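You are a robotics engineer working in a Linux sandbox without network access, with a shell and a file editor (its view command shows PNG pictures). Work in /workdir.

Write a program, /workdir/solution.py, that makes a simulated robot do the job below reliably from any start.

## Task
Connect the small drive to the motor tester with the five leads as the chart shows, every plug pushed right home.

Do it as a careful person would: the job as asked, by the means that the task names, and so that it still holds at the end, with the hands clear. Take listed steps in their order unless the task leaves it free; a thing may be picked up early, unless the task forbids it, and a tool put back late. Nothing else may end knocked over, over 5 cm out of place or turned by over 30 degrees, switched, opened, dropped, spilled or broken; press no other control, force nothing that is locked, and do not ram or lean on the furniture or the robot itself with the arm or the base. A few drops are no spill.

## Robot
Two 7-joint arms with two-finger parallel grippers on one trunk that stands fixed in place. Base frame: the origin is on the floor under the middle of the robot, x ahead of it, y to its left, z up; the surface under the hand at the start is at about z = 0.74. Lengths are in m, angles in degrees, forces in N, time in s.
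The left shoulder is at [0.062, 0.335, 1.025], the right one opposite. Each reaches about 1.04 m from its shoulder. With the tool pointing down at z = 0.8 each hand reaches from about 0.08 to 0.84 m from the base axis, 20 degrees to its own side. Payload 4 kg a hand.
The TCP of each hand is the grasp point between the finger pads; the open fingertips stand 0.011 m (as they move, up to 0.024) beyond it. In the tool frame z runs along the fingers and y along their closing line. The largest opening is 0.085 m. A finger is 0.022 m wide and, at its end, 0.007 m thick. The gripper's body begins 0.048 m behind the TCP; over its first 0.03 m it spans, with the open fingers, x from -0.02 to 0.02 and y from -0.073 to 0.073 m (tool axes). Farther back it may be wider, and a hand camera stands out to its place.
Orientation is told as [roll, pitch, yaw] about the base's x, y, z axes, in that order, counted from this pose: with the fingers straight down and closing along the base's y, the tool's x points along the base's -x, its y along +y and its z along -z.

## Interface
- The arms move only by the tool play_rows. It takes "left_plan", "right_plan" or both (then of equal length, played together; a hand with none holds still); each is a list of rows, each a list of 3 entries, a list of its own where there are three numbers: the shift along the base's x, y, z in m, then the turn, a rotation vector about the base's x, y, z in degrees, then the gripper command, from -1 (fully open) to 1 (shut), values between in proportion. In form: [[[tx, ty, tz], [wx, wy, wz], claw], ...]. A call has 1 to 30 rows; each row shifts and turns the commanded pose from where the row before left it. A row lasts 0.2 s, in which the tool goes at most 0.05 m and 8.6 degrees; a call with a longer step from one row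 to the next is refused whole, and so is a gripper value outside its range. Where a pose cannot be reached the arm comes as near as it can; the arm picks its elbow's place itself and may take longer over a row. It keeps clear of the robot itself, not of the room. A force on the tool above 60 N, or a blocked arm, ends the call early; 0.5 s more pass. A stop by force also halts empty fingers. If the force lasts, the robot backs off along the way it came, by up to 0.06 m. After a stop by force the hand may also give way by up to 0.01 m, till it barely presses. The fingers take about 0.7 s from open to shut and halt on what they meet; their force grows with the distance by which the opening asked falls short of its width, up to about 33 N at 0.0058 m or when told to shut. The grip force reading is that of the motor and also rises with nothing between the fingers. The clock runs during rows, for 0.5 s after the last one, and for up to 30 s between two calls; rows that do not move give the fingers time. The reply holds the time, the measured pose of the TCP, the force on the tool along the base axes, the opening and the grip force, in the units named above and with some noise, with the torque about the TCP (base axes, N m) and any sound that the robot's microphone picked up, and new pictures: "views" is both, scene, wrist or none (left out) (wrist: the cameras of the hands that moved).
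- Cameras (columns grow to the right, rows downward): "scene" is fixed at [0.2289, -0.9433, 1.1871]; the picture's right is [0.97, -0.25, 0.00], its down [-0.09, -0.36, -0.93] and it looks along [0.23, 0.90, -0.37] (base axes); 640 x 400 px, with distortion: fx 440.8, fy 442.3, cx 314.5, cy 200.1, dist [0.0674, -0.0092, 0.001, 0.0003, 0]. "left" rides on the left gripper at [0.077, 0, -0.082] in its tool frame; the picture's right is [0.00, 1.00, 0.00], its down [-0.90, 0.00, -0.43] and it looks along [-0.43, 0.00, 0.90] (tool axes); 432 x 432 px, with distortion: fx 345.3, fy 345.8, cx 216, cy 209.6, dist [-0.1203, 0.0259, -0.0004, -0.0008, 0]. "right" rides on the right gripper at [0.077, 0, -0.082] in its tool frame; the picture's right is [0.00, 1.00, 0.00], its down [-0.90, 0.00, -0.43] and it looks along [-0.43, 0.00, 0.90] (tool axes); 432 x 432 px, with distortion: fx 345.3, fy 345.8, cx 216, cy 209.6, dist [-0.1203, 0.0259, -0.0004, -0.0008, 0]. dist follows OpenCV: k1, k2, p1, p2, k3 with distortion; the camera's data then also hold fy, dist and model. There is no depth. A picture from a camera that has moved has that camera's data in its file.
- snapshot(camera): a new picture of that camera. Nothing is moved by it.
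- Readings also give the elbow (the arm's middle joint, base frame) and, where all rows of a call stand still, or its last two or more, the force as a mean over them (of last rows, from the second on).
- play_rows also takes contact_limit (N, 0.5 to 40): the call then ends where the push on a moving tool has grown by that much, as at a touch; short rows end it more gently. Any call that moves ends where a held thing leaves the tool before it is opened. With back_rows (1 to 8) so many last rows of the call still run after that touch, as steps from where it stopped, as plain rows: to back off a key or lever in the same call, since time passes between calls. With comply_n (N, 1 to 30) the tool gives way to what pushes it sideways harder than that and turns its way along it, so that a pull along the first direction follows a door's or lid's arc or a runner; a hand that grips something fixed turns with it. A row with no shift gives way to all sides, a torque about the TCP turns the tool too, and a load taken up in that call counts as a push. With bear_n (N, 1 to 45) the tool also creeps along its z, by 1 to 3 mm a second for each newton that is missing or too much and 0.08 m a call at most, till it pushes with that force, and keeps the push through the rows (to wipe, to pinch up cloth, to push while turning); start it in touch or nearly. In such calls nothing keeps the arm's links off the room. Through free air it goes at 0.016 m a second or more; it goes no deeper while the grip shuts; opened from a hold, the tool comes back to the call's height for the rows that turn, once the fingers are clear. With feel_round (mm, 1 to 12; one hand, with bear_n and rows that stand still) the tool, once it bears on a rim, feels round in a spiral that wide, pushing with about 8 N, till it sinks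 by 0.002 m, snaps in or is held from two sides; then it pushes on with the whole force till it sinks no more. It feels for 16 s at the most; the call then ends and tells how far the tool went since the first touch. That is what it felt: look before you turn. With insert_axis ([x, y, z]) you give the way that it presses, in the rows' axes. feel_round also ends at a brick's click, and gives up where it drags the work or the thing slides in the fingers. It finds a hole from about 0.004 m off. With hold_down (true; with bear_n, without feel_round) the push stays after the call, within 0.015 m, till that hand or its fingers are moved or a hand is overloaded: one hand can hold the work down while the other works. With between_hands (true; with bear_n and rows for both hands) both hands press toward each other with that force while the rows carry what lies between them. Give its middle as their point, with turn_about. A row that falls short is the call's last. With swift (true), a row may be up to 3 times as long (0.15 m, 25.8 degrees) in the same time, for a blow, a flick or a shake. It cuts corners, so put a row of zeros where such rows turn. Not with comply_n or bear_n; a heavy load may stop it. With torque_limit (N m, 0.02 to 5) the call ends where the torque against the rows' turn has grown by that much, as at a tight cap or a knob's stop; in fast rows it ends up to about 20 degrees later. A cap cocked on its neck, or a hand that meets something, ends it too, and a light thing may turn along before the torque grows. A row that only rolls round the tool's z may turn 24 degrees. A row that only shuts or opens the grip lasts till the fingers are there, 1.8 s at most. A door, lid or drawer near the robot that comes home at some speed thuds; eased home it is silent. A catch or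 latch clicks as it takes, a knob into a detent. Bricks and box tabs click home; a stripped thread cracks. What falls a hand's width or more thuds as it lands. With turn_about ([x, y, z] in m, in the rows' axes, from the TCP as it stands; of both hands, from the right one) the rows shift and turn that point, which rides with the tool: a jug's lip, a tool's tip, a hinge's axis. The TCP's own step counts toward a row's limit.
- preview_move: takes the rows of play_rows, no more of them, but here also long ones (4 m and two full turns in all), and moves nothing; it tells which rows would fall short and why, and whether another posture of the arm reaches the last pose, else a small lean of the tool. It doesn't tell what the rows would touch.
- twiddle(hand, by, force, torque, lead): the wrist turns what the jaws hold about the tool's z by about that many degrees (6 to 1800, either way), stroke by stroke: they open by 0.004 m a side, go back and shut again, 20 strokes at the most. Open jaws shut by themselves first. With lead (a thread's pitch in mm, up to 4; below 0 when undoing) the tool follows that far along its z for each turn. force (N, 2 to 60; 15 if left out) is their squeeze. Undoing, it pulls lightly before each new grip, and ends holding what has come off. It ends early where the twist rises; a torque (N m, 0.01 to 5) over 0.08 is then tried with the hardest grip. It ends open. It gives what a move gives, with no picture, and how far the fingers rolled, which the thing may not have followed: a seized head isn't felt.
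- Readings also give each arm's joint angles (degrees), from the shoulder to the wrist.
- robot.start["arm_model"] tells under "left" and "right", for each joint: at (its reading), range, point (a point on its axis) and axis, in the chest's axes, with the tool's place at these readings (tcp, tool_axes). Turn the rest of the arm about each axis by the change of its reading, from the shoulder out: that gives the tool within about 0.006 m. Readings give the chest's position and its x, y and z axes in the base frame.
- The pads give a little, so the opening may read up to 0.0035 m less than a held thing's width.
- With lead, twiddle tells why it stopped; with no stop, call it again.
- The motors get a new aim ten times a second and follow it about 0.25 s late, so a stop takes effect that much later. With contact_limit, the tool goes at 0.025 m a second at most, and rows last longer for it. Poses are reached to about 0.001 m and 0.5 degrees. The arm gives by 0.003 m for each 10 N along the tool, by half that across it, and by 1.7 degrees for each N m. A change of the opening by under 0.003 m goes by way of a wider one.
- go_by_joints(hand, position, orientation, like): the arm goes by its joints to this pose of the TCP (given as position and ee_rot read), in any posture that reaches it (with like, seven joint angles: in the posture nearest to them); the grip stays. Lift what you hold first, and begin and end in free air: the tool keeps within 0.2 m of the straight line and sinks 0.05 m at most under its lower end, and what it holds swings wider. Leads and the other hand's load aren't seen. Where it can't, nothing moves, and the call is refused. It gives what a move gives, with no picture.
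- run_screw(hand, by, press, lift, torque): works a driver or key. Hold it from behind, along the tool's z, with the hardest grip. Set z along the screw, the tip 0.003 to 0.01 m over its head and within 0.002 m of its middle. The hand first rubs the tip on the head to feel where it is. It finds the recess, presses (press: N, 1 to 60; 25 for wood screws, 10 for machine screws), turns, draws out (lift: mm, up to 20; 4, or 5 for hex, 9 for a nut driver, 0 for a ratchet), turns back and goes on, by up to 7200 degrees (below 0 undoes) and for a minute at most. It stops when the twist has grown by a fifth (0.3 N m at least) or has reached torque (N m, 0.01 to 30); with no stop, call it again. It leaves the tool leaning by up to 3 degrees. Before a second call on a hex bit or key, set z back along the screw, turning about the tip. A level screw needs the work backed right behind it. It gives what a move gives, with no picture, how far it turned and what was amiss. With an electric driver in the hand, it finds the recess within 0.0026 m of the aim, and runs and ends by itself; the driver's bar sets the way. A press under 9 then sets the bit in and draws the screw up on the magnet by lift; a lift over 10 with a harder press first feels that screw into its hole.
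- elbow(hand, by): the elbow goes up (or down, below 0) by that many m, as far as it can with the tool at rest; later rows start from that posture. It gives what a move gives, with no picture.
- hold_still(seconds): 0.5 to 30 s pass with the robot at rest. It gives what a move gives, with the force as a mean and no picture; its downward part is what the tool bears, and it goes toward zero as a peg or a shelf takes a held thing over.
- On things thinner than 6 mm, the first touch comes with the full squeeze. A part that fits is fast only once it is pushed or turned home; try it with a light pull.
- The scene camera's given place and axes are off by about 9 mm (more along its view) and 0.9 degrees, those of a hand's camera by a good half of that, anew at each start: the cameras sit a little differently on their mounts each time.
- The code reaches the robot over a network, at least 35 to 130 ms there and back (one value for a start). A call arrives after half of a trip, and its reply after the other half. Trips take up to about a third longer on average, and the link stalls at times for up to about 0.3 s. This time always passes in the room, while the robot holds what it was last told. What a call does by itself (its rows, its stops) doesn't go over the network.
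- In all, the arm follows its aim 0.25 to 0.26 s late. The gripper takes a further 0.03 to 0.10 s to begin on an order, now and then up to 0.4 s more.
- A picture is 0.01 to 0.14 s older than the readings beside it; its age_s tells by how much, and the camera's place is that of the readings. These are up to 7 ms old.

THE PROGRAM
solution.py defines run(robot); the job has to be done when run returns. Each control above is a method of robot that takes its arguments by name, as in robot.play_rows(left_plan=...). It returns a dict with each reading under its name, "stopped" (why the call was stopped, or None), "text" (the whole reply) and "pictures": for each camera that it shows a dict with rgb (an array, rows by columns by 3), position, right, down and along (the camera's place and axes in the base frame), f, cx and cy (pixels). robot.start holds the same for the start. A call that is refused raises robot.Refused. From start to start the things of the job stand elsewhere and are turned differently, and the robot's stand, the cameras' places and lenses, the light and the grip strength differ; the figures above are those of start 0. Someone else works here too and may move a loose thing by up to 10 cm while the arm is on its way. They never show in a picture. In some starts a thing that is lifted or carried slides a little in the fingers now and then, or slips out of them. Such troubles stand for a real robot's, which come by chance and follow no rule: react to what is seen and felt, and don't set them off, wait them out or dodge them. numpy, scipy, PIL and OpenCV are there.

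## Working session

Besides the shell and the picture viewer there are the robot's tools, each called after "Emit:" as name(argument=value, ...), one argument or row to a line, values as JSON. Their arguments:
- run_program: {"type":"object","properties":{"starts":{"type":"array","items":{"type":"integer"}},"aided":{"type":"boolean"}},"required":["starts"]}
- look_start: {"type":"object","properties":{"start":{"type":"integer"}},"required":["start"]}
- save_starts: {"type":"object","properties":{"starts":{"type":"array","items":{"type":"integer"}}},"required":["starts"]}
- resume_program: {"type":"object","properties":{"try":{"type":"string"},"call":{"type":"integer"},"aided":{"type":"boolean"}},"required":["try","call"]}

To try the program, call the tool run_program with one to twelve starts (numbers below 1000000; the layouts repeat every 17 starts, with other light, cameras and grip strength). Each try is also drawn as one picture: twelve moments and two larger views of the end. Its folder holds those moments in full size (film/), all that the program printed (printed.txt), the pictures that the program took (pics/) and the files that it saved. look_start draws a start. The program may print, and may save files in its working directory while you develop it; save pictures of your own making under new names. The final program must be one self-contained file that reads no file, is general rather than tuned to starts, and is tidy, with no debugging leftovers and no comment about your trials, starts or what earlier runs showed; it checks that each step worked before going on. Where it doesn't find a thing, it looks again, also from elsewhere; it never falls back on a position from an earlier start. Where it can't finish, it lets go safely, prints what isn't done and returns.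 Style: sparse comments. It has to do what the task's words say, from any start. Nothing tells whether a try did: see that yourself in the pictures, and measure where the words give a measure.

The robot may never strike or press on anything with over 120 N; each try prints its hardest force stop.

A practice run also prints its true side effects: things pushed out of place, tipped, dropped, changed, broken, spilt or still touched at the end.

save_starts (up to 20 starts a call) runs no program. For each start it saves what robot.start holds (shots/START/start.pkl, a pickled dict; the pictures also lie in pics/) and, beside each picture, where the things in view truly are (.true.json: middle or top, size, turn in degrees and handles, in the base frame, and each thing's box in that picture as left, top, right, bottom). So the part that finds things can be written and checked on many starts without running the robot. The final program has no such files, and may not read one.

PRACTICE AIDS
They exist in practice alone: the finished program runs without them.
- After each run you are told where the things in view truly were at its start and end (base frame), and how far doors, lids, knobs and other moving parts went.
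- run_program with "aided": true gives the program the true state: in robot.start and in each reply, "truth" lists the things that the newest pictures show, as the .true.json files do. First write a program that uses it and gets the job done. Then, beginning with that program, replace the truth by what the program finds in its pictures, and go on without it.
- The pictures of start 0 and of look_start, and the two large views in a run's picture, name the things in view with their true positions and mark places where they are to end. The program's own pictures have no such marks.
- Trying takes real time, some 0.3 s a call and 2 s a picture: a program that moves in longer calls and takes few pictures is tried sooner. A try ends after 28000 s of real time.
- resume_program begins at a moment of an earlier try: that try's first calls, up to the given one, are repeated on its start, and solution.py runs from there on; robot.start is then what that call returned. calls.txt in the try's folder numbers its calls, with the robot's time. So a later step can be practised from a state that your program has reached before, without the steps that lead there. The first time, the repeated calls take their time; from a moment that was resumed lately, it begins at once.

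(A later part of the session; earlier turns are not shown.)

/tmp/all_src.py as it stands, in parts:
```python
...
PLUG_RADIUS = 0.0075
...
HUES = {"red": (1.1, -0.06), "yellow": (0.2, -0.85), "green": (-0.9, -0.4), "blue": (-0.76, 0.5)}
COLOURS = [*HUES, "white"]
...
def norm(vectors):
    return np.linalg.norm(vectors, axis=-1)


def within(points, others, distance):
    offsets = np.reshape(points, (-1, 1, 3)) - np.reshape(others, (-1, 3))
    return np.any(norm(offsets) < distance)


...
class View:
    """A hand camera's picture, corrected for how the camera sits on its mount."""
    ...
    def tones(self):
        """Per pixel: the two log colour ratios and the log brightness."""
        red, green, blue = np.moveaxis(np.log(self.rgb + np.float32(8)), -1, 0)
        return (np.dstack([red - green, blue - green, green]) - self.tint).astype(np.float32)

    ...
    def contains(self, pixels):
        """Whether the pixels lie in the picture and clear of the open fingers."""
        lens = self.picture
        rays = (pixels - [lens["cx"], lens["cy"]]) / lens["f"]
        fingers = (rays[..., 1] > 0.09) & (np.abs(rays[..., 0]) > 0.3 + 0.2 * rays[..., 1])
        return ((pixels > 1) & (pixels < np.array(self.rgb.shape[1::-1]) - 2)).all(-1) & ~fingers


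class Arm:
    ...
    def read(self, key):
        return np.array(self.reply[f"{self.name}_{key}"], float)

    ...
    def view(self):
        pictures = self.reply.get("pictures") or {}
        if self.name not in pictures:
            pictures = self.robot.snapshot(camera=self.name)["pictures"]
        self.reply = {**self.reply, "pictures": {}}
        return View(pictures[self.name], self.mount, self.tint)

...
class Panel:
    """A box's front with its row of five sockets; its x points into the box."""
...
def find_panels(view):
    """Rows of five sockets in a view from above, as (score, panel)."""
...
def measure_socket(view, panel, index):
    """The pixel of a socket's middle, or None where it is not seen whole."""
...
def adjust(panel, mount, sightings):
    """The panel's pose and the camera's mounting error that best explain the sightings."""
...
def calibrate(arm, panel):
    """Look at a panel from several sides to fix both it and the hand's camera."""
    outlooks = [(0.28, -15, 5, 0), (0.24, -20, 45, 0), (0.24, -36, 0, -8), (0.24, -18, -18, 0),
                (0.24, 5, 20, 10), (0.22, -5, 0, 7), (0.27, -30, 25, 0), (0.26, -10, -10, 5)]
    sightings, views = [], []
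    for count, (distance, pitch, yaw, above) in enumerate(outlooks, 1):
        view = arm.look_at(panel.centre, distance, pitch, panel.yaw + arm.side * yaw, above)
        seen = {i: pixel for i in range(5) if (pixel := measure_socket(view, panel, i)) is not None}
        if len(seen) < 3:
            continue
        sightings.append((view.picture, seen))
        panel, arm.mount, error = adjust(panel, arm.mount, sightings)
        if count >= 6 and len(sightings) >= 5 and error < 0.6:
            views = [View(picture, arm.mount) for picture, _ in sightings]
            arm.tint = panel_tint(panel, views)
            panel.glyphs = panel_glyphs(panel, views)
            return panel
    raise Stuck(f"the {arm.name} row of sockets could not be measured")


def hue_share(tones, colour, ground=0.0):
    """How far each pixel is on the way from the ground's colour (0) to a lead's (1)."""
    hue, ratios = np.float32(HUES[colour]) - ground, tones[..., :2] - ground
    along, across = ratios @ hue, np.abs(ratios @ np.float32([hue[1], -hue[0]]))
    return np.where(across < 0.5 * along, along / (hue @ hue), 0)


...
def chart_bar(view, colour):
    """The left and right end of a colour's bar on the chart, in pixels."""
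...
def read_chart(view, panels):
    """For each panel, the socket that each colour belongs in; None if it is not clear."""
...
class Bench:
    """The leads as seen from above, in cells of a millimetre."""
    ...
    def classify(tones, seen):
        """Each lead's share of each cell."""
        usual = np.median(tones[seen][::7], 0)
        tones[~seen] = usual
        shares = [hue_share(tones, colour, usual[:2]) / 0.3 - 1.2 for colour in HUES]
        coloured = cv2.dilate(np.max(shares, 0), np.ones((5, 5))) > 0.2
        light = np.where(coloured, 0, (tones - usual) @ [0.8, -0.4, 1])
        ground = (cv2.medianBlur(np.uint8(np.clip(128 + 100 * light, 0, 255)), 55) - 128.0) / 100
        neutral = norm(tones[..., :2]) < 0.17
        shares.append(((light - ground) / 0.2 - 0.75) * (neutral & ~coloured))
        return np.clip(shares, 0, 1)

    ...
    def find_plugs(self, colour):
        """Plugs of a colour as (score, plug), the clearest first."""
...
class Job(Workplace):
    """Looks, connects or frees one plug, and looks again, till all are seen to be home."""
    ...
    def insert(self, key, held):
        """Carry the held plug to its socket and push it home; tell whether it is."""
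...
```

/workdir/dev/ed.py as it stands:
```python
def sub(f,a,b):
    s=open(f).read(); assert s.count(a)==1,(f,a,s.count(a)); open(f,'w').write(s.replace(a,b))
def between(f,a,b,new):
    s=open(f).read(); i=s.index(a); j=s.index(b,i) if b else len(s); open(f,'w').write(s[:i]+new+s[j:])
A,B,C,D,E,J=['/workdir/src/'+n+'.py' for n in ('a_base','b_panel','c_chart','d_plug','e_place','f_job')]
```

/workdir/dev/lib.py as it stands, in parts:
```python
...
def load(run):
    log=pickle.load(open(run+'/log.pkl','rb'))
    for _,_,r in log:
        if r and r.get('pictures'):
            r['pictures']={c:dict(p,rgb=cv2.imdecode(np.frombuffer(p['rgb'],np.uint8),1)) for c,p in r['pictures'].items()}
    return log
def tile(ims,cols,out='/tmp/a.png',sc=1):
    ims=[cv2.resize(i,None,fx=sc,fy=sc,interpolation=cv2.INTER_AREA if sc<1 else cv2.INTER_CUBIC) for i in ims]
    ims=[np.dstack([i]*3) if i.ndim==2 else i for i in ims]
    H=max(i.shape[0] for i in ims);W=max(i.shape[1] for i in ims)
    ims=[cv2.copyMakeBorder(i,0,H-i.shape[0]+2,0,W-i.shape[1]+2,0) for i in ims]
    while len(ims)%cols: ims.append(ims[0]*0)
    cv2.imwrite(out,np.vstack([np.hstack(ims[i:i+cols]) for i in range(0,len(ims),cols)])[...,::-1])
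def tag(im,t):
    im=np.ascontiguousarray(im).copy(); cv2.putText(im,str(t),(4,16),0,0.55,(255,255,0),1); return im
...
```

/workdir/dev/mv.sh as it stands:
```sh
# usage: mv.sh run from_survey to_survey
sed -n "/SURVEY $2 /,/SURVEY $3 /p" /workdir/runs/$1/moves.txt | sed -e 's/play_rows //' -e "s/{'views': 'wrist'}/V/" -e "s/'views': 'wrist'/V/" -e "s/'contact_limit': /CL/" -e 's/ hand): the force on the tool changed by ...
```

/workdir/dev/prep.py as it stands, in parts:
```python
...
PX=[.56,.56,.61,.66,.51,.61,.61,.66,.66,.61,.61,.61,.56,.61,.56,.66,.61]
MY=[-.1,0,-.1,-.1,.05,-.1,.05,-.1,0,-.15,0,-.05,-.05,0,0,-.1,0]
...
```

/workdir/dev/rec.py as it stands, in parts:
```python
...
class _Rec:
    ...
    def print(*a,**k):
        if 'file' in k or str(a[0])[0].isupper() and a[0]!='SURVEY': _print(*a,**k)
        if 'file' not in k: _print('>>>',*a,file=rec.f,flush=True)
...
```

View /tmp/a.png

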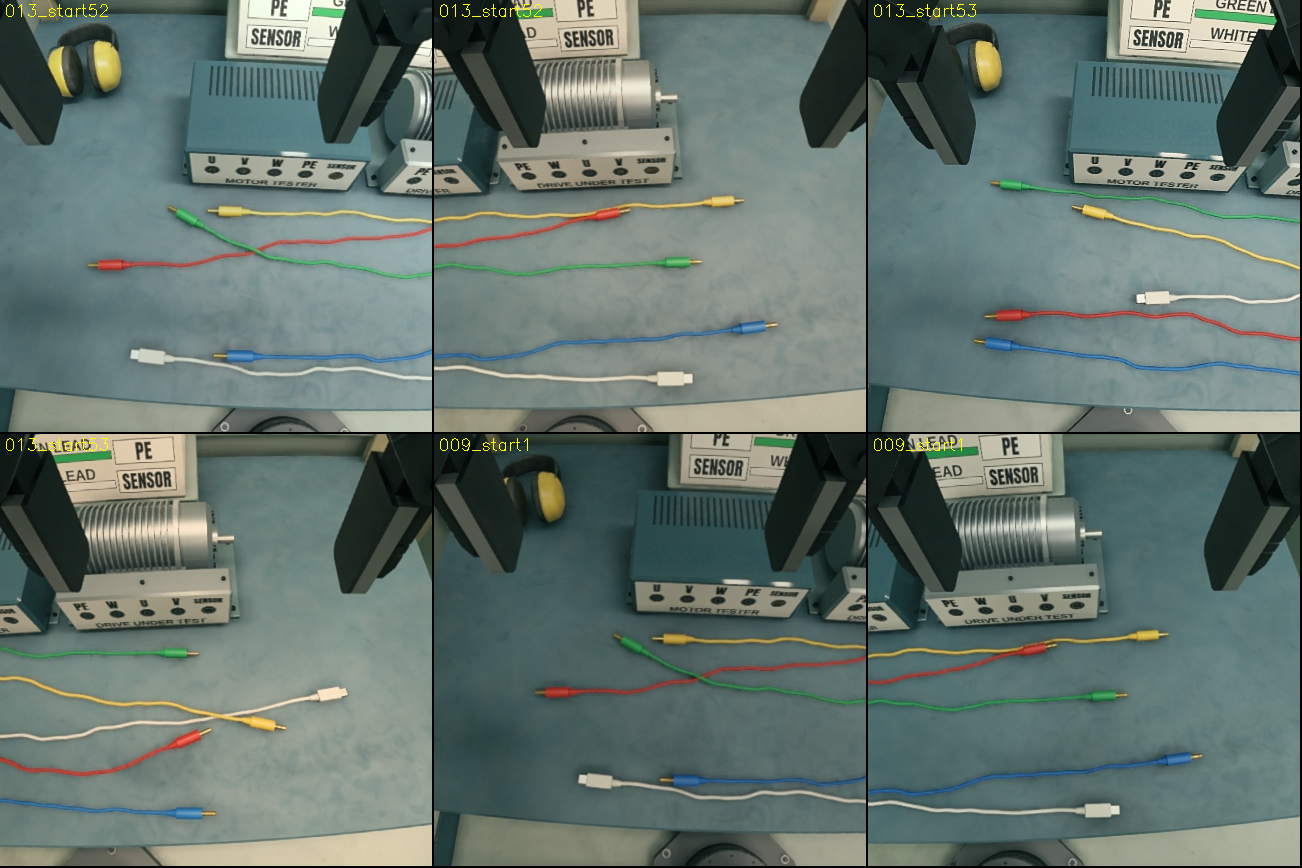

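```bash
cd /workdir && cat > dev/t_y3.py <<'EOF'
exec(open('/workdir/dev/prep.py').read())
S=pickle.load(open('dev/surv.pkl','rb'))
def wash(p,tint,k,gain=1):
    rgb=p['rgb'].astype(np.float32); w=np.exp([tint[0],0,tint[1]])
    return dict(p,rgb=np.uint8(np.clip(gain*((1-k)*rgb+k*200*w),0,255)))
for k,gain in [(0,1),(0.15,1),(0.1,1.2),(0,0.55)]:
    M=[];F=[];N=[]
    for run,(P,V,T) in S.items():
        if int(run.split('start')[1])%17==15: continue
        job=Job.__new__(Job); job.panels=[Panel(*p) for p in P]; job.edge=0.314
        vs=[View(wash(p,t,k,gain),m,t) for p,m,t in V]
        b=Bench(vs,job.origin+[-0.15,0,PLUG_RADIUS],0.56,1.4,job.is_open); m=[];f=[]
        for c in COLOURS:
            tr=[np.array(t['centre']) for t in T if t['name'].startswith(c)]
            fs=b.find_plugs(c); good=[s for s,p in fs if within(p.centre,tr,0.012)]+[0,0]
            m.append(good[1]); f.append(max([s for s,p in fs if not within(p.centre,tr,0.012)]+[0]))
        M.append(m);F.append(f);N.append(run[5:])
    M=np.array(M);F=np.array(F)
    print(k,gain,'min',M.min(0).round(2),[N[i] for i in M.argmin(0)],'mean',M.mean(0).round(2),'false',F.max(0).round(2),flush=True)
EOF
python3 dev/t_y3.py
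python3 - <<'EOF'
exec(open('dev/ed.py').read())
sub(D,'''        shares = [hue_share(tones, colour, usual[:2]) / 0.3 - 1.2 for colour in HUES]
''','''        shares = []
        for colour in HUES:
            share = hue_share(tones, colour, usual[:2])
            core = share[cv2.erode(share, np.ones((3, 3))) > 0.33]
            strength = np.clip(np.median(core), 0.45, 0.85) if len(core) > 200 else 0.85
            shares.append((share / strength - 0.42) / 0.35)
''')
EOF
python3 dev/t_y3.py
```

```text
0 1 min [0.   0.   0.   0.   1.35] ['013_start59', '013_start59', '013_start59', '013_start59', '012_start40'] mean [1.43 1.39 1.43 1.37 1.48] false [1.49 1.47 1.5  1.43 0.98]
0.15 1 min [0.   0.   0.   0.   1.43] ['013_start59', '013_start52', '013_start59', '009_start6', '012_start40'] mean [1.27 1.15 1.18 0.65 1.49] false [1.29 1.22 1.17 0.   0.94]
0.1 1.2 min [0.   0.   0.   0.   1.07] ['013_start59', '013_start59', '013_start59', '013_start59', '009_start6'] mean [1.36 1.26 1.34 1.18 1.47] false [1.44 1.34 1.39 1.16 0.96]
0 0.55 min [0.   0.   0.   0.   1.37] ['013_start59', '013_start59', '013_start59', '013_start59', '012_start40'] mean [1.43 1.37 1.42 1.34 1.48] false [1.49 1.44 1.49 1.4  0.98]
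0 1 min [0.   0.   0.   0.   1.35] ['013_start59', '013_start59', '013_start59', '013_start59', '012_start40'] mean [1.44 1.43 1.44 1.41 1.48] false [1.5  1.5  1.5  1.48 0.98]
0.15 1 min [0.   0.   0.   0.   1.43] ['013_start59', '013_start59', '013_start59', '013_start59', '012_start40'] mean [1.44 1.44 1.45 1.42 1.49] false [1.5  1.5  1.5  1.49 0.94]
0.1 1.2 min [0.   0.   0.   0.   1.07] ['013_start59', '013_start59', '013_start59', '013_start59', '009_start6'] mean [1.44 1.43 1.45 1.42 1.47] false [1.5  1.5  1.5  1.49 0.96]
0 0.55 min [0.   0.   0.   0.   1.37] ['013_start59', '013_start59', '013_start59', '013_start59', '012_start40'] mean [1.44 1.43 1.44 1.41 1.48] false [1.5  1.5  1.5  1.48 0.98]
```

```bash
cd /workdir && python3 - <<'EOF'
exec(open('/workdir/dev/prep.py').read())
S=pickle.load(open('dev/surv.pkl','rb'))
P,V,T=S['runs/013_start59']
job=Job.__new__(Job); job.panels=[Panel(*p) for p in P]; job.edge=0.314
print(P,[m for _,m,_ in V])
b=Bench([View(*v) for v in V],job.origin+[-0.15,0,PLUG_RADIUS],0.56,1.4,job.is_open)
for c in COLOURS:
    print(c,[(round(s,2),p.centre) for s,p in b.find_plugs(c)],[t['centre'] for t in T if t['name'].startswith(c)])
EOF
sed -i "s/%17==15: continue/%17==15 or run.endswith('t59'): continue/" dev/t_y3.py; python3 dev/t_y3.py
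for r in runs/013*; do echo $r $(grep -h '>>> inspect' $r/moves.txt | sed -E 's/.*\] \[([0-9. ]+)\] .*/\1/' | awk '{m=0; for(i=1;i<=NF;i++) if($i>m) m=$i; print m}' | sort -n | head -2) hold $(grep -h '>>> hold' $r/moves.txt | awk '{printf "%.2f\n",$3}' | sort -n | head -3); done
```

```text
[(array([0.66  , 0.1502, 0.7972]), np.float64(0.010958453957389674)), (array([ 0.6609, -0.1412,  0.7813]), np.float64(0.7461574538687069))] [array([ 0.0075,  0.0058, -0.0046,  0.0068,  0.0004,  0.0006]), array([ 0.0071, -0.008 , -0.0086,  0.004 ,  0.0004, -0.0062])]
red [(np.float32(1.5), array([0.5115, 0.3145, 0.7398])), (np.float32(1.5), array([ 0.4875, -0.2345,  0.7398]))] [[0.509, 0.318, 0.747], [0.488, -0.246, 0.747], [0.509, 0.318, 0.747], [0.488, -0.246, 0.747]]
yellow [(np.float32(1.5), array([ 0.5785, -0.1355,  0.7398])), (np.float32(1.45), array([0.7065, 0.3995, 0.7398])), (np.float32(0.99), array([ 0.6125, -0.0165,  0.7398])), (np.float32(0.97), array([0.6185, 0.0585, 0.7398])), (np.float32(0.91), array([0.6195, 0.0885, 0.7398]))] [[0.701, 0.399, 0.747], [0.58, -0.148, 0.748], [0.701, 0.399, 0.747], [0.58, -0.148, 0.748]]
green [(np.float32(1.5), array([ 0.6235, -0.2125,  0.7398])), (np.float32(1.5), array([0.6325, 0.3315, 0.7398])), (np.float32(0.92), array([0.6245, 0.0585, 0.7398])), (np.float32(0.86), array([ 0.6155, -0.0385,  0.7398]))] [[0.629, 0.333, 0.747], [0.625, -0.228, 0.747], [0.629, 0.333, 0.747], [0.625, -0.228, 0.747]]
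blue [(np.float32(1.5), array([0.4045, 0.3305, 0.7398])), (np.float32(1.48), array([ 0.4035, -0.2215,  0.7398]))] [[0.403, 0.331, 0.747], [0.403, -0.233, 0.747], [0.403, 0.331, 0.747], [0.403, -0.233, 0.747]]
white [(np.float32(1.5), array([0.4435, 0.1995, 0.7398])), (np.float32(1.48), array([ 0.4495, -0.3505,  0.7398]))] [[0.443, 0.203, 0.747], [0.447, -0.356, 0.747], [0.443, 0.203, 0.747], [0.447, -0.356, 0.747]]
0 1 min [1.33 1.4  1.36 1.41 1.35] ['012_start40', '013_start57', '010_start5', '010_start3', '012_start40'] mean [1.49 1.48 1.49 1.45 1.48] false [0.   1.17 1.07 0.85 0.98]
0.15 1 min [1.33 1.41 1.45 1.41 1.43] ['012_start40', '013_start57', '010_start7', '013_start52', '012_start40'] mean [1.49 1.48 1.5  1.47 1.49] false [0.   1.13 1.01 0.   0.94]
0.1 1.2 min [1.33 1.41 1.45 1.42 1.07] ['012_start40', '009_start6', '010_start7', '013_start52', '009_start6'] mean [1.49 1.48 1.49 1.46 1.47] false [0.   1.15 1.03 0.   0.96]
0 0.55 min [1.33 1.41 1.4  1.41 1.37] ['012_start40', '009_start6', '010_start5', '012_start35', '012_start40'] mean [1.49 1.48 1.49 1.45 1.48] false [0.   1.17 1.06 0.   0.98]
runs/013_start51 0.94 0.97 hold 0.64 0.66 0.66
runs/013_start52 0.92 0.97 hold 0.68 0.68 0.69
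runs/013_start53 0.99 1. hold 0.67 0.68 0.70
runs/013_start55 0.95 0.98 hold 0.70 0.71 0.72
runs/013_start57 0.99 0.99 hold 0.68 0.68 0.69
runs/013_start58 1. 1. hold 0.69 0.69 0.69
runs/013_start59 0.94 0.99 hold 0.66 0.69 0.70
runs/013_start60 0.99 0.99 hold 0.68 0.69 0.72
runs/013_start63 0.91 0.99 hold 0.63 0.69 0.70
runs/013_start64 0.99 1. hold 0.67 0.68 0.68
runs/013_start66 0.91 0.94 hold 0.66 0.76 0.76
runs/013_start67 0.99 0.99 hold 0.67 0.70 0.70
```

```bash
cd /workdir && head -40 runs/013_start59/moves.txt | cut -c1-230; grep -n "reach" runs/013_start59/moves.txt | cut -c1-330; grep ">>> inspect\|>>> hold" runs/013_start59/moves.txt | cut -c1-200
```

```text
1 play_rows 1.2 (1)  l [0.4204, 0.2598, 1.0999] [-0.1, -0.2, 10.1] [-1.7, -0.3, 0.3] 0.0852 [-18, 10, -35, 88, 6, 84, 153] 
2 play_rows 2.5 (1)  r [0.4198, -0.2613, 1.1001] [0.1, -0.2, -9.9] [0.2, -0.1, -0.3] 0.0852 [-24, 10, -42, 88, 7, 84, 152] 
3 play_rows 4.5 (2) {'views': 'wrist'} l [0.415, 0.1709, 1.0903] [0.3, -11.7, 0.0] [0.2, -0.2, -0.2] 0.0852 [-8, 5, -41, 95, 10, 71, 146] 
4 play_rows 7.3 (2) {'views': 'wrist'} r [0.4168, -0.1708, 1.0929] [-0.1, -11.9, -0.1] [0.3, 0.1, 0.0] 0.0852 [-14, 6, -47, 95, 12, 71, 145] 
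5 play_rows 9.4 (1)  r [0.4831, -0.2421, 1.1318] [0.1, 3.1, -3.0] [0.9, 0.0, 0.0] 0.0852 [-14, 23, -42, 67, 14, 98, 153] 
6 play_rows 12.0 (3) {'views': 'wrist'} l [0.5834, 0.1351, 0.9376] [-0.1, -15.1, 4.7] [0.4, -0.2, -0.2] 0.0852 [5, 34, -31, 88, 32, 53, 128] 
7 play_rows 14.8 (3) {'views': 'wrist'} l [0.6135, 0.0907, 0.9093] [0.0, -19.9, 45.0] [-0.3, 0.1, 0.4] 0.0852 [26, 44, -15, 71, 33, 66, 85] 
8 play_rows 18.0 (3) {'views': 'wrist'} l [0.5758, 0.1509, 0.9122] [-0.1, -36.2, 0.6] [-0.1, 0.2, 0.2] 0.0852 [22, 26, -8, 115, 73, 21, 85] 
9 play_rows 20.7 (3) {'views': 'wrist'} l [0.5967, 0.1702, 0.915] [0.1, -18.0, -17.8] [-0.7, -0.2, 0.5] 0.0852 [-14, 39, -49, 94, 44, 46, 147] 
10 play_rows 23.9 (3) {'views': 'wrist'} l [0.6083, 0.1323, 0.9151] [-0.4, 5.1, 20.0] [0.1, -0.5, 0.7] 0.0852 [1, 52, -40, 60, 27, 80, 125] 
11 play_rows 26.2 (2) {'views': 'wrist'} l [0.6107, 0.1507, 0.8953] [0.2, -5.2, 0.1] [-0.3, 0.3, -0.5] 0.0852 [-2, 48, -42, 75, 36, 65, 137] 
12 play_rows 28.4 (2)  l [0.4776, 0.2408, 1.1462] [-0.3, 2.8, 3.0] [-0.2, 1.1, 0.4] 0.0852 [-19, 25, -52, 66, 18, 100, 149] 
13 play_rows 31.2 (3) {'views': 'wrist'} r [0.5912, -0.139, 0.9373] [0.0, -14.7, -5.1] [0.0, 0.1, 0.1] 0.0852 [3, 36, -34, 86, 34, 55, 128] 
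14 play_rows 34.0 (3) {'views': 'wrist'} r [0.6252, -0.0998, 0.8981] [-0.1, -20.5, -44.4] [0.2, -0.1, 0.3] 0.0852 [24, 46, -17, 71, 36, 65, 85] 
15 play_rows 37.1 (3) {'views': 'wrist'} r [0.5757, -0.1516, 0.901] [0.1, -35.8, 0.4] [-0.8, -0.1, 0.7] 0.0852 [22, 27, -7, 116, 77, 19, 82] 
16 play_rows 39.9 (3) {'views': 'wrist'} r [0.5961, -0.1701, 0.9151] [0.1, -18.1, 17.3] [-1.0, 0.2, 0.0] 0.0852 [-14, 39, -49, 95, 44, 46, 145] 
17 play_rows 43.1 (4) {'views': 'wrist'} r [0.6113, -0.1317, 0.9163] [-0.2, 5.1, -19.9] [-0.7, 0.9, -0.1] 0.0852 [2, 53, -41, 59, 28, 82, 125] 
18 play_rows 45.4 (3) {'views': 'wrist'} r [0.6089, -0.1473, 0.8945] [0.2, -5.3, -0.1] [-1.0, -0.7, -0.8] 0.0852 [-3, 48, -43, 76, 37, 65, 136] 
19 play_rows 48.8 (3) {'views': 'wrist'} r [0.6704, -0.0236, 1.212] [-0.1, -32.8, 4.8] [0.8, 0.0, -0.4] 0.0852 [20, 38, -41, 38, 46, 84, 142] 
>>> chart 0.89 0.33
>>> chart 0.94 0.4
20 play_rows 51.5 (2)  r [0.4676, -0.2397, 1.154] [0.3, 3.0, -2.9] [0.2, 0.1, -0.3] 0.0852 [-19, 23, -51, 66, 16, 101, 150] 
21 snapshot None (1)  ['taken']
22 snapshot None (1)  ['taken']
>>> SURVEY 1 edge 0.316 missing []  
>>> next ('yellow', 1) [ 0.582  -0.1433  0.747 ] -106
>>> drag ('yellow', 1) [ 0.582  -0.1433  0.747 ] cost 0.7133960115909577 [ 0.5929 -0.1007  0.769 ] 0 0.013522953782283784 [-0.0676  0.0181  0.    ]
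23 play_rows 61.4 (6)  r [0.5955, -0.101, 0.8848] [-0.2, 0.3, -0.1] [0.2, 0.2, -0.3] 0.0 [4, 51, -41, 68, 32, 72, 136] 
24 play_rows 63.0 (2)  r [0.5913, -0.1004, 0.7928] [-0.2, -0.2, 0.0] [0.0, -0.5, 0.0] 0.0 [5, 57, -38, 75, 37, 60, 132] 
25 play_rows 65.8 (4) {'contact_limit': 2.5} r [0.5945, -0.1007, 0.7687] [0.1, 0.1, -0.1] [0.4, -0.1, 2.4] 0.0 [5, 60, -37, 75, 37, 58, 132] ['stopped in row 10 (right hand): the force on the tool changed by as much as was asked; 
26 play_rows 69.2 (9) {'bear_n': 4, 'contact_limit': 7} r [0.5281, -0.0829, 0.7684] [0.1, -0.1, -0.1] [1.8, -0.3, 3.9] 0.0 [8, 54, -36, 88, 38, 51, 123] 
27 play_rows 70.8 (3)  r [0.5247, -0.0834, 0.8772] [0.1, -0.1, -0.1] [0.3, -0.3, 0.2] 0.0 [5, 45, -42, 83, 32, 64, 127] 
28 play_rows 73.5 (2)  r [0.4688, -0.2416, 1.1496] [-0.1, 2.9, -2.9] [-0.5, -0.2, 0.1] 0.0855 [-19, 23, -51, 66, 17, 100, 150] 
29 snapshot None (1)  ['taken']
30 snapshot None (1)  ['taken']
>>> SURVEY 2 edge 0.316 missing []  
>>> next ('green', 1) [ 0.624  -0.2153  0.747 ] -78
>>> drag ('green', 1) [ 0.624  -0.2153  0.747 ] cost 0.9521021902561189 [ 0.6144 -0.1724  0.769 ] 0 0.013522953782283784 [-0.0866 -0.05    0.    ]
31 play_rows 80.5 (5)  r [0.6185, -0.1687, 0.884] [0.0, 0.4, 0.2] [0.1, -0.3, 0.0] 0.0002 [-3, 51, -41, 68, 32, 72, 143] 
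32 play_rows 82.0 (2)  r [0.6149, -0.1749, 0.794] [0.3, 0.0, 0.2] [0.3, 0.8, 0.1] 0.0002 [-3, 57, -38, 76, 36, 60, 140] 
62:48 play_rows 124.0 (2) {'views': 'wrist'} l [0.7334, 0.4372, 0.8801] [-0.2, 11.8, 66.0] [0.0, 0.2, 0.8] 0.0848 [-14, 77, -28, 3, 18, 107, 124] ['left hand out of reach, approached as far as the arm can: row 2 (row 2: joint 4 at its end (1 is at the should']
>>> inspect [1.5 1.5] [1.   1.   0.93 0.93] [err [ 0.3 -0.5 -0.1] dyaw 0.4 pitch 0.8 tilt 90]
>>> hold 0.7368421052631579 was [ 0.0064 -0.     -0.0181] 0.0 [err [-0.6 -0.2 -0.3] dyaw -0.6 pitch 0.0 tilt 90] now [err [ 2.3 -0.9 -2.4] dyaw -0.2 pitch -2.8 tilt 90]
>>> inspect [1.5 1.5] [0.94 0.94 0.93 0.93] [err [-1.3  0.  -0.2] dyaw 88.7 pitch 0.0 tilt 90]
>>> hold 0.7702702702702703 was [ 0.0045 -0.     -0.0217] 0.0 [err [-1.5  0.2 -0.9] dyaw 1.1 pitch 0.0 tilt 91] now [err [ 1.8  1.1 -2.1] dyaw 0.8 pitch -2.4 tilt 91]
>>> inspect [1.49 1.48] [1.   1.   0.59 0.59] [err [-0.4 -0.   0.8] dyaw 0.4 pitch 0.7 tilt 90]
>>> hold 0.7272727272727273 was [ 0.004 -0.    -0.018] 0.0 [err [-0.2 -0.5 -0.8] dyaw 0.2 pitch -0.1 tilt 90] now [err [ 1.5 -1.  -1.5] dyaw 0.7 pitch -2.5 tilt 90]
>>> inspect [1.5  1.49] [1.   1.   0.58 0.58] [err [-0.9  0.8 -0.2] dyaw -1.7 pitch 1.1 tilt 90]
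>>> hold 0.7162162162162162 was [ 0.0048  0.     -0.0173] 0.0 [err [-1.4 -0.1  0.2] dyaw 41.3 pitch -0.1 tilt 90] now [err [ 1.4  0.7 -1.5] dyaw 41.1 pitch -1.9 tilt 90]
>>> inspect [1.5 1.5] [1.   1.   0.86 0.86] [err [-1.2  0.3  0.9] dyaw 0.2 pitch 1.3 tilt 90]
>>> hold 0.7027027027027027 was [ 0.0035 -0.     -0.0179] 0.0 [err [-1.   0.1 -0.2] dyaw 0.1 pitch 0.3 tilt 90] now [err [ 2.1  1.1 -2.2] dyaw -0.1 pitch -1.9 tilt 90]
>>> inspect [1.5 1.5] [1.   1.   0.87 0.87] [err [-0.1 -0.2  1.7] dyaw 0.5 pitch 0.7 tilt 90]
>>> hold 0.6578947368421053 was [ 0.0042  0.     -0.0183] 0.0 [err [-0.5  0.4 -1. ] dyaw -0.3 pitch -0.1 tilt 90] now [err [ 1.8 -0.1 -1.5] dyaw 0.3 pitch -2.0 tilt 90]
>>> inspect [1.5 1.5] [0.99 0.99 0.83 0.85] [err [-1.2  0.1  1.2] dyaw 0.4 pitch 3.1 tilt 90]
>>> hold 0.8333333333333334 was [ 0.0037  0.     -0.018 ] 0.0 [err [-0.8  0.4 -0.1] dyaw 0.2 pitch 0.0 tilt 90] now [err [0.7 0.1 0.5] dyaw 0.4 pitch -0.2 tilt 90]
>>> inspect [1.5 1.5] [1.   1.   0.87 0.83] [err [-1.6  0.5  0.6] dyaw 0.4 pitch 3.1 tilt 90]
>>> hold 0.6857142857142857 was [ 0.0031  0.     -0.0173] 0.0 [err [-1.8  0.2 -0.4] dyaw 0.2 pitch -0.2 tilt 90] now [err [ 1.1  1.  -1.4] dyaw -0.3 pitch -0.9 tilt 90]
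>>> inspect [1.38 1.42] [1.   1.   0.57 0.57] [err [ 0.2 -0.2  0.7] dyaw 0.1 pitch 0.9 tilt 90]
>>> hold 0.7272727272727273 was [ 0.0042 -0.     -0.0172] 0.0 [err [ 0.3  0.4 -1.1] dyaw 0.0 pitch 0.0 tilt 93] now [err [ 1.6 -0.4 -1.1] dyaw 0.3 pitch -4.3 tilt 93]
>>> inspect [1.45 1.4 ] [1.   1.   0.57 0.57] [err [-1.6  0.4  0.7] dyaw 0.3 pitch 1.1 tilt 90]
>>> hold 0.7027027027027027 was [ 0.0032 -0.     -0.0184] 0.0 [err [-0.7 -0.1 -0.3] dyaw -0.2 pitch 0.1 tilt 90] now [err [ 1.8  0.8 -1.4] dyaw -0.4 pitch -1.7 tilt 90]
```

```bash
cd /workdir && cat > dev/t_cal2.py <<'EOF'
exec(open('/workdir/dev/prep.py').read())
import os
# keep the pictures of the opening steps of each run
K=pickle.load(open('dev/open.pkl','rb')) if os.path.exists('dev/open.pkl') else {}
for run in sys.argv[1:]:
    if run in K: continue
    log=load(run); L=[]
    for n,k,r in log[1:]:
        if n=='snapshot': break
        if r and r.get('pictures'):
            for h,p in r['pictures'].items(): L.append((h,r[h+'_position'],r[h+'_ee_rot'],p))
    K[run]=L
pickle.dump(K,open('dev/open.pkl','wb'))
for run,L in K.items(): print(run[5:],len(L),end='; ')
L=K['runs/013_start59']
pics=[p for h,pos,rot,p in L if h=='right' and pos[2]<0.99]
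panel=Panel(np.array([.66,-.15,.797]),0); mount=np.zeros(6); S=[]
for p in pics:
    v=View(p,mount); seen={i:q for i in range(5) if (q:=measure_socket(v,panel,i)) is not None}; err=None
    if len(seen)>2: S.append((p,seen)); panel,mount,err=adjust(panel,mount,S)
    print(list(seen),panel.centre,err)
EOF
python3 dev/t_cal2.py runs/009* runs/010* runs/012* runs/013*
```

```text
009_start1 15; 009_start15 15; 009_start4 15; 009_start6 15; 010_start10 15; 010_start11 15; 010_start12 15; 010_start13 15; 010_start14 15; 010_start16 15; 010_start2 15; 010_start3 15; 010_start5 16; 010_start7 15; 010_start8 15; 010_start9 15; 012_start34 15; 012_start35 15; 012_start36 15; 012_start38 15; 012_start40 15; 012_start43 15; 012_start46 47; 012_start49 15; 013_start51 15; 013_start52 15; 013_start53 15; 013_start55 15; 013_start57 15; 013_start58 15; 013_start59 15; 013_start60 15; 013_start63 15; 013_start64 15; 013_start66 15; 013_start67 15; [] [ 0.66  -0.15   0.797] None
[] [ 0.66  -0.15   0.797] None
[] [ 0.66  -0.15   0.797] None
[] [ 0.66  -0.15   0.797] None
[0, 1, 2, 3] [ 0.6691 -0.1521  0.7766] 0.022271532977271156
[0, 1, 2, 3, 4] [ 0.6609 -0.1412  0.7813] 0.029639167198219428
```

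```bash
cd /workdir && cat > dev/t_cal3.py <<'EOF'
exec(open('/workdir/dev/prep.py').read())
K=pickle.load(open('dev/open.pkl','rb'))
class Fake:
    def __init__(s,name,pics): s.name=name; s.side=1 if name=='left' else -1; s.pics=pics+pics[:2]; s.mount=np.zeros(6); s.n=0
    def look_at(s,*a): s.n+=1; return View(s.pics[s.n-1],s.mount)
rng=np.random.default_rng(1); bad=[]; E=[]; N=[]
for run,L in list(K.items())[int(sys.argv[1])::2]:
    k=int(run.split('start')[1])%17
    for h,s in (('left',1),('right',-1)):
        true=np.array([PX[k],MY[k]+s*.15,.797]); arm=Fake(h,[p for g,pos,rot,p in L if g==h and pos[2]<0.99][:6])
        d=rng.normal(0,0.012,3)
        try: pn=calibrate(arm,Panel(true+d,rng.normal(0,1.5))); E.append(np.abs(pn.centre-true)); N.append(arm.n)
        except Stuck: bad.append((run[5:],h))
print('stuck',len(bad),bad[:4],'ok',len(E),'worst',np.max(E,0),Counter(N))
EOF
(python3 dev/t_cal3.py 0 & python3 dev/t_cal3.py 1; wait)
python3 - <<'EOF'
exec(open('dev/ed.py').read())
sub(B,'''        seen = {i: pixel for i in range(5) if''','''        if not sightings:
            near = [item for item in find_panels(view) if within(item[1].centre, panel.centre, 0.1)]
            _, panel = max(near, key=lambda item: item[0], default=(0, panel))
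        seen = {i: pixel for i in range(5) if''')
EOF
(python3 dev/t_cal3.py 0 & python3 dev/t_cal3.py 1; wait)
```

```text
stuck 7 [('010_start13', 'left'), ('010_start13', 'right'), ('010_start3', 'left'), ('012_start35', 'right')] ok 29 worst [0.0011 0.0453 0.0015] Counter({6: 29})
stuck 6 [('009_start4', 'right'), ('010_start12', 'left'), ('010_start12', 'right'), ('010_start14', 'right')] ok 30 worst [0.0012 0.0449 0.0013] Counter({6: 27, 7: 3})
stuck 0 [] ok 36 worst [0.0012 0.0012 0.0017] Counter({6: 36})
stuck 0 [] ok 36 worst [0.0011 0.0014 0.0015] Counter({6: 36})
```

```bash
cd /workdir && cat > dev/t_cal4.py <<'EOF'
exec(open('/workdir/dev/prep.py').read())
import builtins
K=pickle.load(open('dev/open.pkl','rb'))
W=[dict(red=0,yellow=1,blue=2,green=3,white=4),dict(green=0,blue=1,red=2,yellow=3,white=4)]
M=[]
def print(*a): M.append(a[1:])
class Fake:
    def __init__(s,name,pics): s.name=name; s.side=1 if name=='left' else -1; s.pics=pics+pics[:2]; s.mount=np.zeros(6); s.n=0
    def look_at(s,*a): s.n+=1; return View(s.pics[s.n-1],s.mount)
rng=np.random.default_rng(1)
def grey(x): return x.mean(-1,keepdims=True)
MODS={'pale':lambda x:0.7*x+0.3*grey(x),'bright':lambda x:x*1.25,'dark':lambda x:x*0.55+rng.normal(0,2,x.shape),'blur':lambda x:cv2.GaussianBlur(x,(0,0),0.8)+rng.normal(0,3,x.shape)}
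for name in sys.argv[1:]:
    f=lambda p:dict(p,rgb=np.uint8(np.clip(MODS[name](np.float32(p['rgb'])),0,255))); bad=[]; M.clear(); sc=[]
    for run,L in K.items():
        k=int(run.split('start')[1])%17; P=[]
        found=[x for g,pos,rot,p in L[:2] for x in find_panels(View(f(p),np.zeros(6)))]
        try:
            for h,s in (('left',1),('right',-1)):
                true=np.array([PX[k],MY[k]+s*.15,.797]); arm=Fake(h,[f(p) for g,pos,rot,p in L if g==h and pos[2]<0.99][:6])
                sc.append(max([a for a,b in found if norm(b.centre-true)<0.06]+[0]))
                P.append(calibrate(arm,Panel(true,0)))
        except Stuck: bad.append((run[5:],'cal')); continue
        v=View(f([p for g,pos,rot,p in L if rot[1]<-30 and pos[2]>1][0]),arm.mount,arm.tint)
        w=read_chart(v,P)
        if w!=W: bad.append((run[5:],'WRONG' if w else [c for c in HUES if chart_bar(v,c) is None]))
    builtins.print(name,len(bad),bad,np.min(M,0),'panel scores',np.sort(sc)[:4],flush=True)
EOF
(timeout 560 python3 dev/t_cal4.py pale dark & timeout 560 python3 dev/t_cal4.py bright blur; wait)
```

```text
bright 0 [] [0.86 0.27] panel scores [0.8059 0.8927 0.9044 0.9408]
pale 2 [('012_start40', ['yellow']), ('013_start52', ['yellow'])] [0.9  0.28] panel scores [0.8022 0.8845 0.8986 0.9314]
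blur 0 [] [0.87 0.28] panel scores [0.7434 0.8005 0.8135 0.8464]
dark 0 [] [0.88 0.26] panel scores [0.7483 0.8248 0.8382 0.8808]
```

```bash
cd /workdir && python3 - <<'EOF'
exec(open('dev/ed.py').read())
between(C,'''    count, parts = cv2.connectedComponents(np.uint8(hue_share(view.tones(), colour) > 0.45))''','''def read_chart''','''    share = hue_share(view.tones(), colour)
    for least in (0.45, 0.35, 0.25):
        _, parts, stats, _ = cv2.connectedComponentsWithStats(np.uint8(share > least))
        for part in 1 + np.argsort(-stats[1:, cv2.CC_STAT_AREA])[:4]:
            places = np.argwhere(parts == part)[:, ::-1]
            if len(places) < 300 or not view.contains(places).all():
                continue
            spread, axes = np.linalg.eigh(np.cov(places.T))
            width, length = np.sqrt(12 * spread)
            if 8 * width < length < 25 * width and len(places) > 0.9 * width * length:
                half = axes[:, 1] * np.sign(axes[0, 1]) * length / 2
                return places.mean(0) + half, places.mean(0) - half
    return None


''')
EOF
timeout 500 python3 dev/t_cal4.py pale; sh dev/mv.sh 013_start66 18 20 260 2>/dev/null | head -50 || cat dev/mv.sh
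```

```text
pale 0 [] [0.9  0.28] panel scores [0.8022 0.8845 0.8986 0.9314]
>>> SURVEY 18 edge 0.314 missing []  
>>> order ('yellow', 'white') -0.07
>>> next ('yellow', 0) [0.5582 0.1008 0.7471] 96
242 496.1 (6) V l [0.5237, 0.1505, 0.8808] [-0.1, 12.2, 95.9] [-0.1, 0.1, 0.1] 0.0846 
243 497.9 (2) V l [0.5828, 0.1566, 0.88] [-0.1, 12.2, 95.9] [0.7, 0.3, -0.4] 0.0846 
>>> inspect [1.39 1.48] [0.94 0.94 0.91 0.91] [err [-1.   0.3  1.9] dyaw 0.1 pitch 1.5 tilt 90]
>>> way_in 0.13272727272727272 0.01928374655647383
244 500.7 (2)  l [0.5577, 0.0963, 0.8816] [0.2, -0.1, 95.2] [0.3, 0.2, -0.1] 0.0212 
245 501.8 (1)  l [0.5573, 0.0975, 0.798] [0.1, 0.0, 95.1] [-0.2, -0.8, 0.3] 0.0212 
246 502.8 (2) {CL5} l [0.5561, 0.0971, 0.7879] [0.1, 0.0, 95.2] [-0.4, 0.4, 0.8] 0.0212 
247 504.5 (5) {CL5} l [0.5583, 0.0979, 0.7752] [0.1, 0.0, 95.2] [-0.2, -0.4, 1.0] 0.0212 ['row 6 (left touch']
>>> pick failed -0.0007653329042192395 -0.003627797336420425 0.0212 0.7752
248 505.7 (2)  l [0.5584, 0.0979, 0.7753] [0.1, 0.0, 95.2] [-0.2, -0.3, 0.5] 0.0261 
249 506.6 (2)  l [0.5582, 0.0984, 0.7996] [0.1, 0.0, 95.2] [0.6, 0.2, -1.0] 0.0261 
250 508.0 (1)  l [0.5577, 0.0973, 0.7998] [0.1, 0.0, 95.2] [1.0, -0.2, 0.7] 0.06 
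251 509.3 (1)  l [0.5578, 0.0983, 0.8804] [0.0, 0.1, 95.2] [0.3, 0.1, -0.2] 0.06 
252 512.9 (2)  l [0.4711, 0.139, 1.1494] [0.1, 3.1, 3.1] [-0.2, -0.5, 0.2] 0.0853 
253 snapshot None (1)  ['taken']
254 snapshot None (1)  ['taken']
>>> SURVEY 19 edge 0.314 missing []  
>>> order ('yellow', 'white') 0.53
>>> next ('yellow', 0) [0.5632 0.0988 0.7471] 90
255 519.6 (6) V l [0.5332, 0.1555, 0.8811] [0.2, 11.8, 89.8] [0.3, -0.2, 0.8] 0.0853 
256 521.4 (2) V l [0.5943, 0.1525, 0.8794] [-0.4, 12.1, 90.2] [-0.7, -0.2, 0.2] 0.0853 
>>> inspect [1.48 1.5 ] [0.9  0.89 0.91 0.9 ] [err [-0.6  0.2  1.1] dyaw -0.1 pitch 0.4 tilt 90]
>>> way_in 0.02909090909090909 0.0
257 524.1 (2)  l [0.5604, 0.096, 0.8795] [0.2, 0.0, 93.0] [-1.1, 0.2, 0.3] 0.0211 
258 525.2 (2)  l [0.5624, 0.0981, 0.7996] [0.2, 0.1, 92.5] [-1.0, 0.1, -0.7] 0.0211 
259 526.3 (2) {CL5} l [0.5628, 0.0976, 0.7866] [-0.3, -0.2, 93.0] [-0.7, 0.4, -0.8] 0.0211 
260 528.0 (5) {CL5} l [0.5638, 0.0982, 0.7713] [-0.1, 0.1, 93.0] [1.4, 2.0, 4.0] 0.0219 
261 528.8 (3)  l [0.5646, 0.0983, 0.7701] [-0.2, 0.1, 93.0] [1.8, 1.7, 4.2] 0.0219 
262 530.0 (4)  l [0.5648, 0.0979, 0.7702] [-0.1, 0.0, 92.9] [1.7, 0.9, 4.9] 0.0154 
263 531.5 (6)  l [0.5617, 0.0972, 0.8778] [0.1, 0.1, 92.9] [0.9, -0.3, -2.4] 0.0154 
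264 535.1 (11)  l [0.5993, 0.0942, 0.8176] [-0.1, -0.6, 0.4] [0.3, -0.5, -0.7] 0.0154 
265 536.8 (3) {CL4, V} l [0.6133, 0.095, 0.8176] [0.2, -0.2, -0.2] [0.4, 0.3, -0.4] 0.0146 
>>> hold 0.8783783783783784 was [ 0.0033  0.     -0.0209] 0.3876920373974377 [err [0.7 0.1 1.7] dyaw -0.2 pitch 0.2 tilt 90] now [err [ 1.3 -0.3 -1. ] dyaw 0.1 pitch -1.9 tilt 90]
>>> slid px 3.5
266 537.7 (2) {CL4} l [0.617, 0.0947, 0.8191] [-0.2, 0.6, 0.3] [0.3, 0.1, -0.1] 0.0146 
267 539.3 (4) {CL6} l [0.6232, 0.0955, 0.8179] [-0.3, 0.9, 0.2] [-0.8, -0.3, -0.2] 0.0146 ['row 5 (left touch']
>>> depth 0.001800647300772698
268 557.8 (30) {'bear_n': 10, 'feel_round': 4, 'insert_axis': [0.9999985701459109, 0.0016910665669906068, 0.0]} l [0.6373, 0.0945, 0.8199] [-0.2, 2.5, 0.8] [-11.8, 14.4, 0.1] 0.0152 ['the left tool went since the first touch: [0.0036, -0.0007, 0.0009]']
>>> depth 0.015255394699390475
269 560.0 (4) {CL22} l [0.6422, 0.0946, 0.8197] [0.6, 4.8, 0.1] [-26.2, 12.5, 3.0] 0.0152 ['heard: snap']
270 561.3 (2)  l [0.6425, 0.0947, 0.8196] [0.7, 5.2, 0.0] [-28.4, 11.0, 3.5] 0.0152 
>>> press -28.38135765990697
>>> short -0.001303276946157679
271 562.5 (2)  l [0.6443, 0.0897, 0.8194] [-0.5, 2.9, 0.1] [-32.8, 9.8, 3.3] 0.0253 
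272 563.6 (2)  l [0.6441, 0.0895, 0.8197] [-0.9, 3.3, 0.1] [-28.6, 11.7, -1.6] 0.0258 
273 564.8 (2)  l [0.6562, 0.0833, 0.8686] [-1.6, 2.9, 0.1] [0.8, 0.5, 8.6] 0.0238 ['row 3 (left hand): the held thing left the tool; the commanded pose is now the measured one']
274 567.3 (2)  l [0.4632, 0.1394, 1.1271] [0.2, 4.4, 2.9] [0.1, -0.2, 0.1] 0.0849 
```

```bash
cd /workdir && cat dev/mv.sh; python3 - <<'EOF'
import sys; sys.path.insert(0,'dev')
from lib import *
tile([tag(cv2.imread(f'runs/013_start66/map{n:02d}.png')[60:460,300:1100,::-1],n) for n in (1,6,8,10,12,13,14,16,18,19)],2,sc=0.8)
EOF
```

```text
# usage: mv.sh run from_survey to_survey
sed -n "/SURVEY $2 /,/SURVEY $3 /p" /workdir/runs/$1/moves.txt | sed -e 's/play_rows //' -e "s/{'views': 'wrist'}/V/" -e "s/'views': 'wrist'/V/" -e "s/'contact_limit': /CL/" -e 's/ hand): the force on the tool changed by as much as was asked[^]"'"'"']*/ touch/' -e 's/stopped in row/row/' -E -e 's/ \[-?[0-9]+(, -?[0-9]+){6}\]//' | cut -c1-${4:-200}
```

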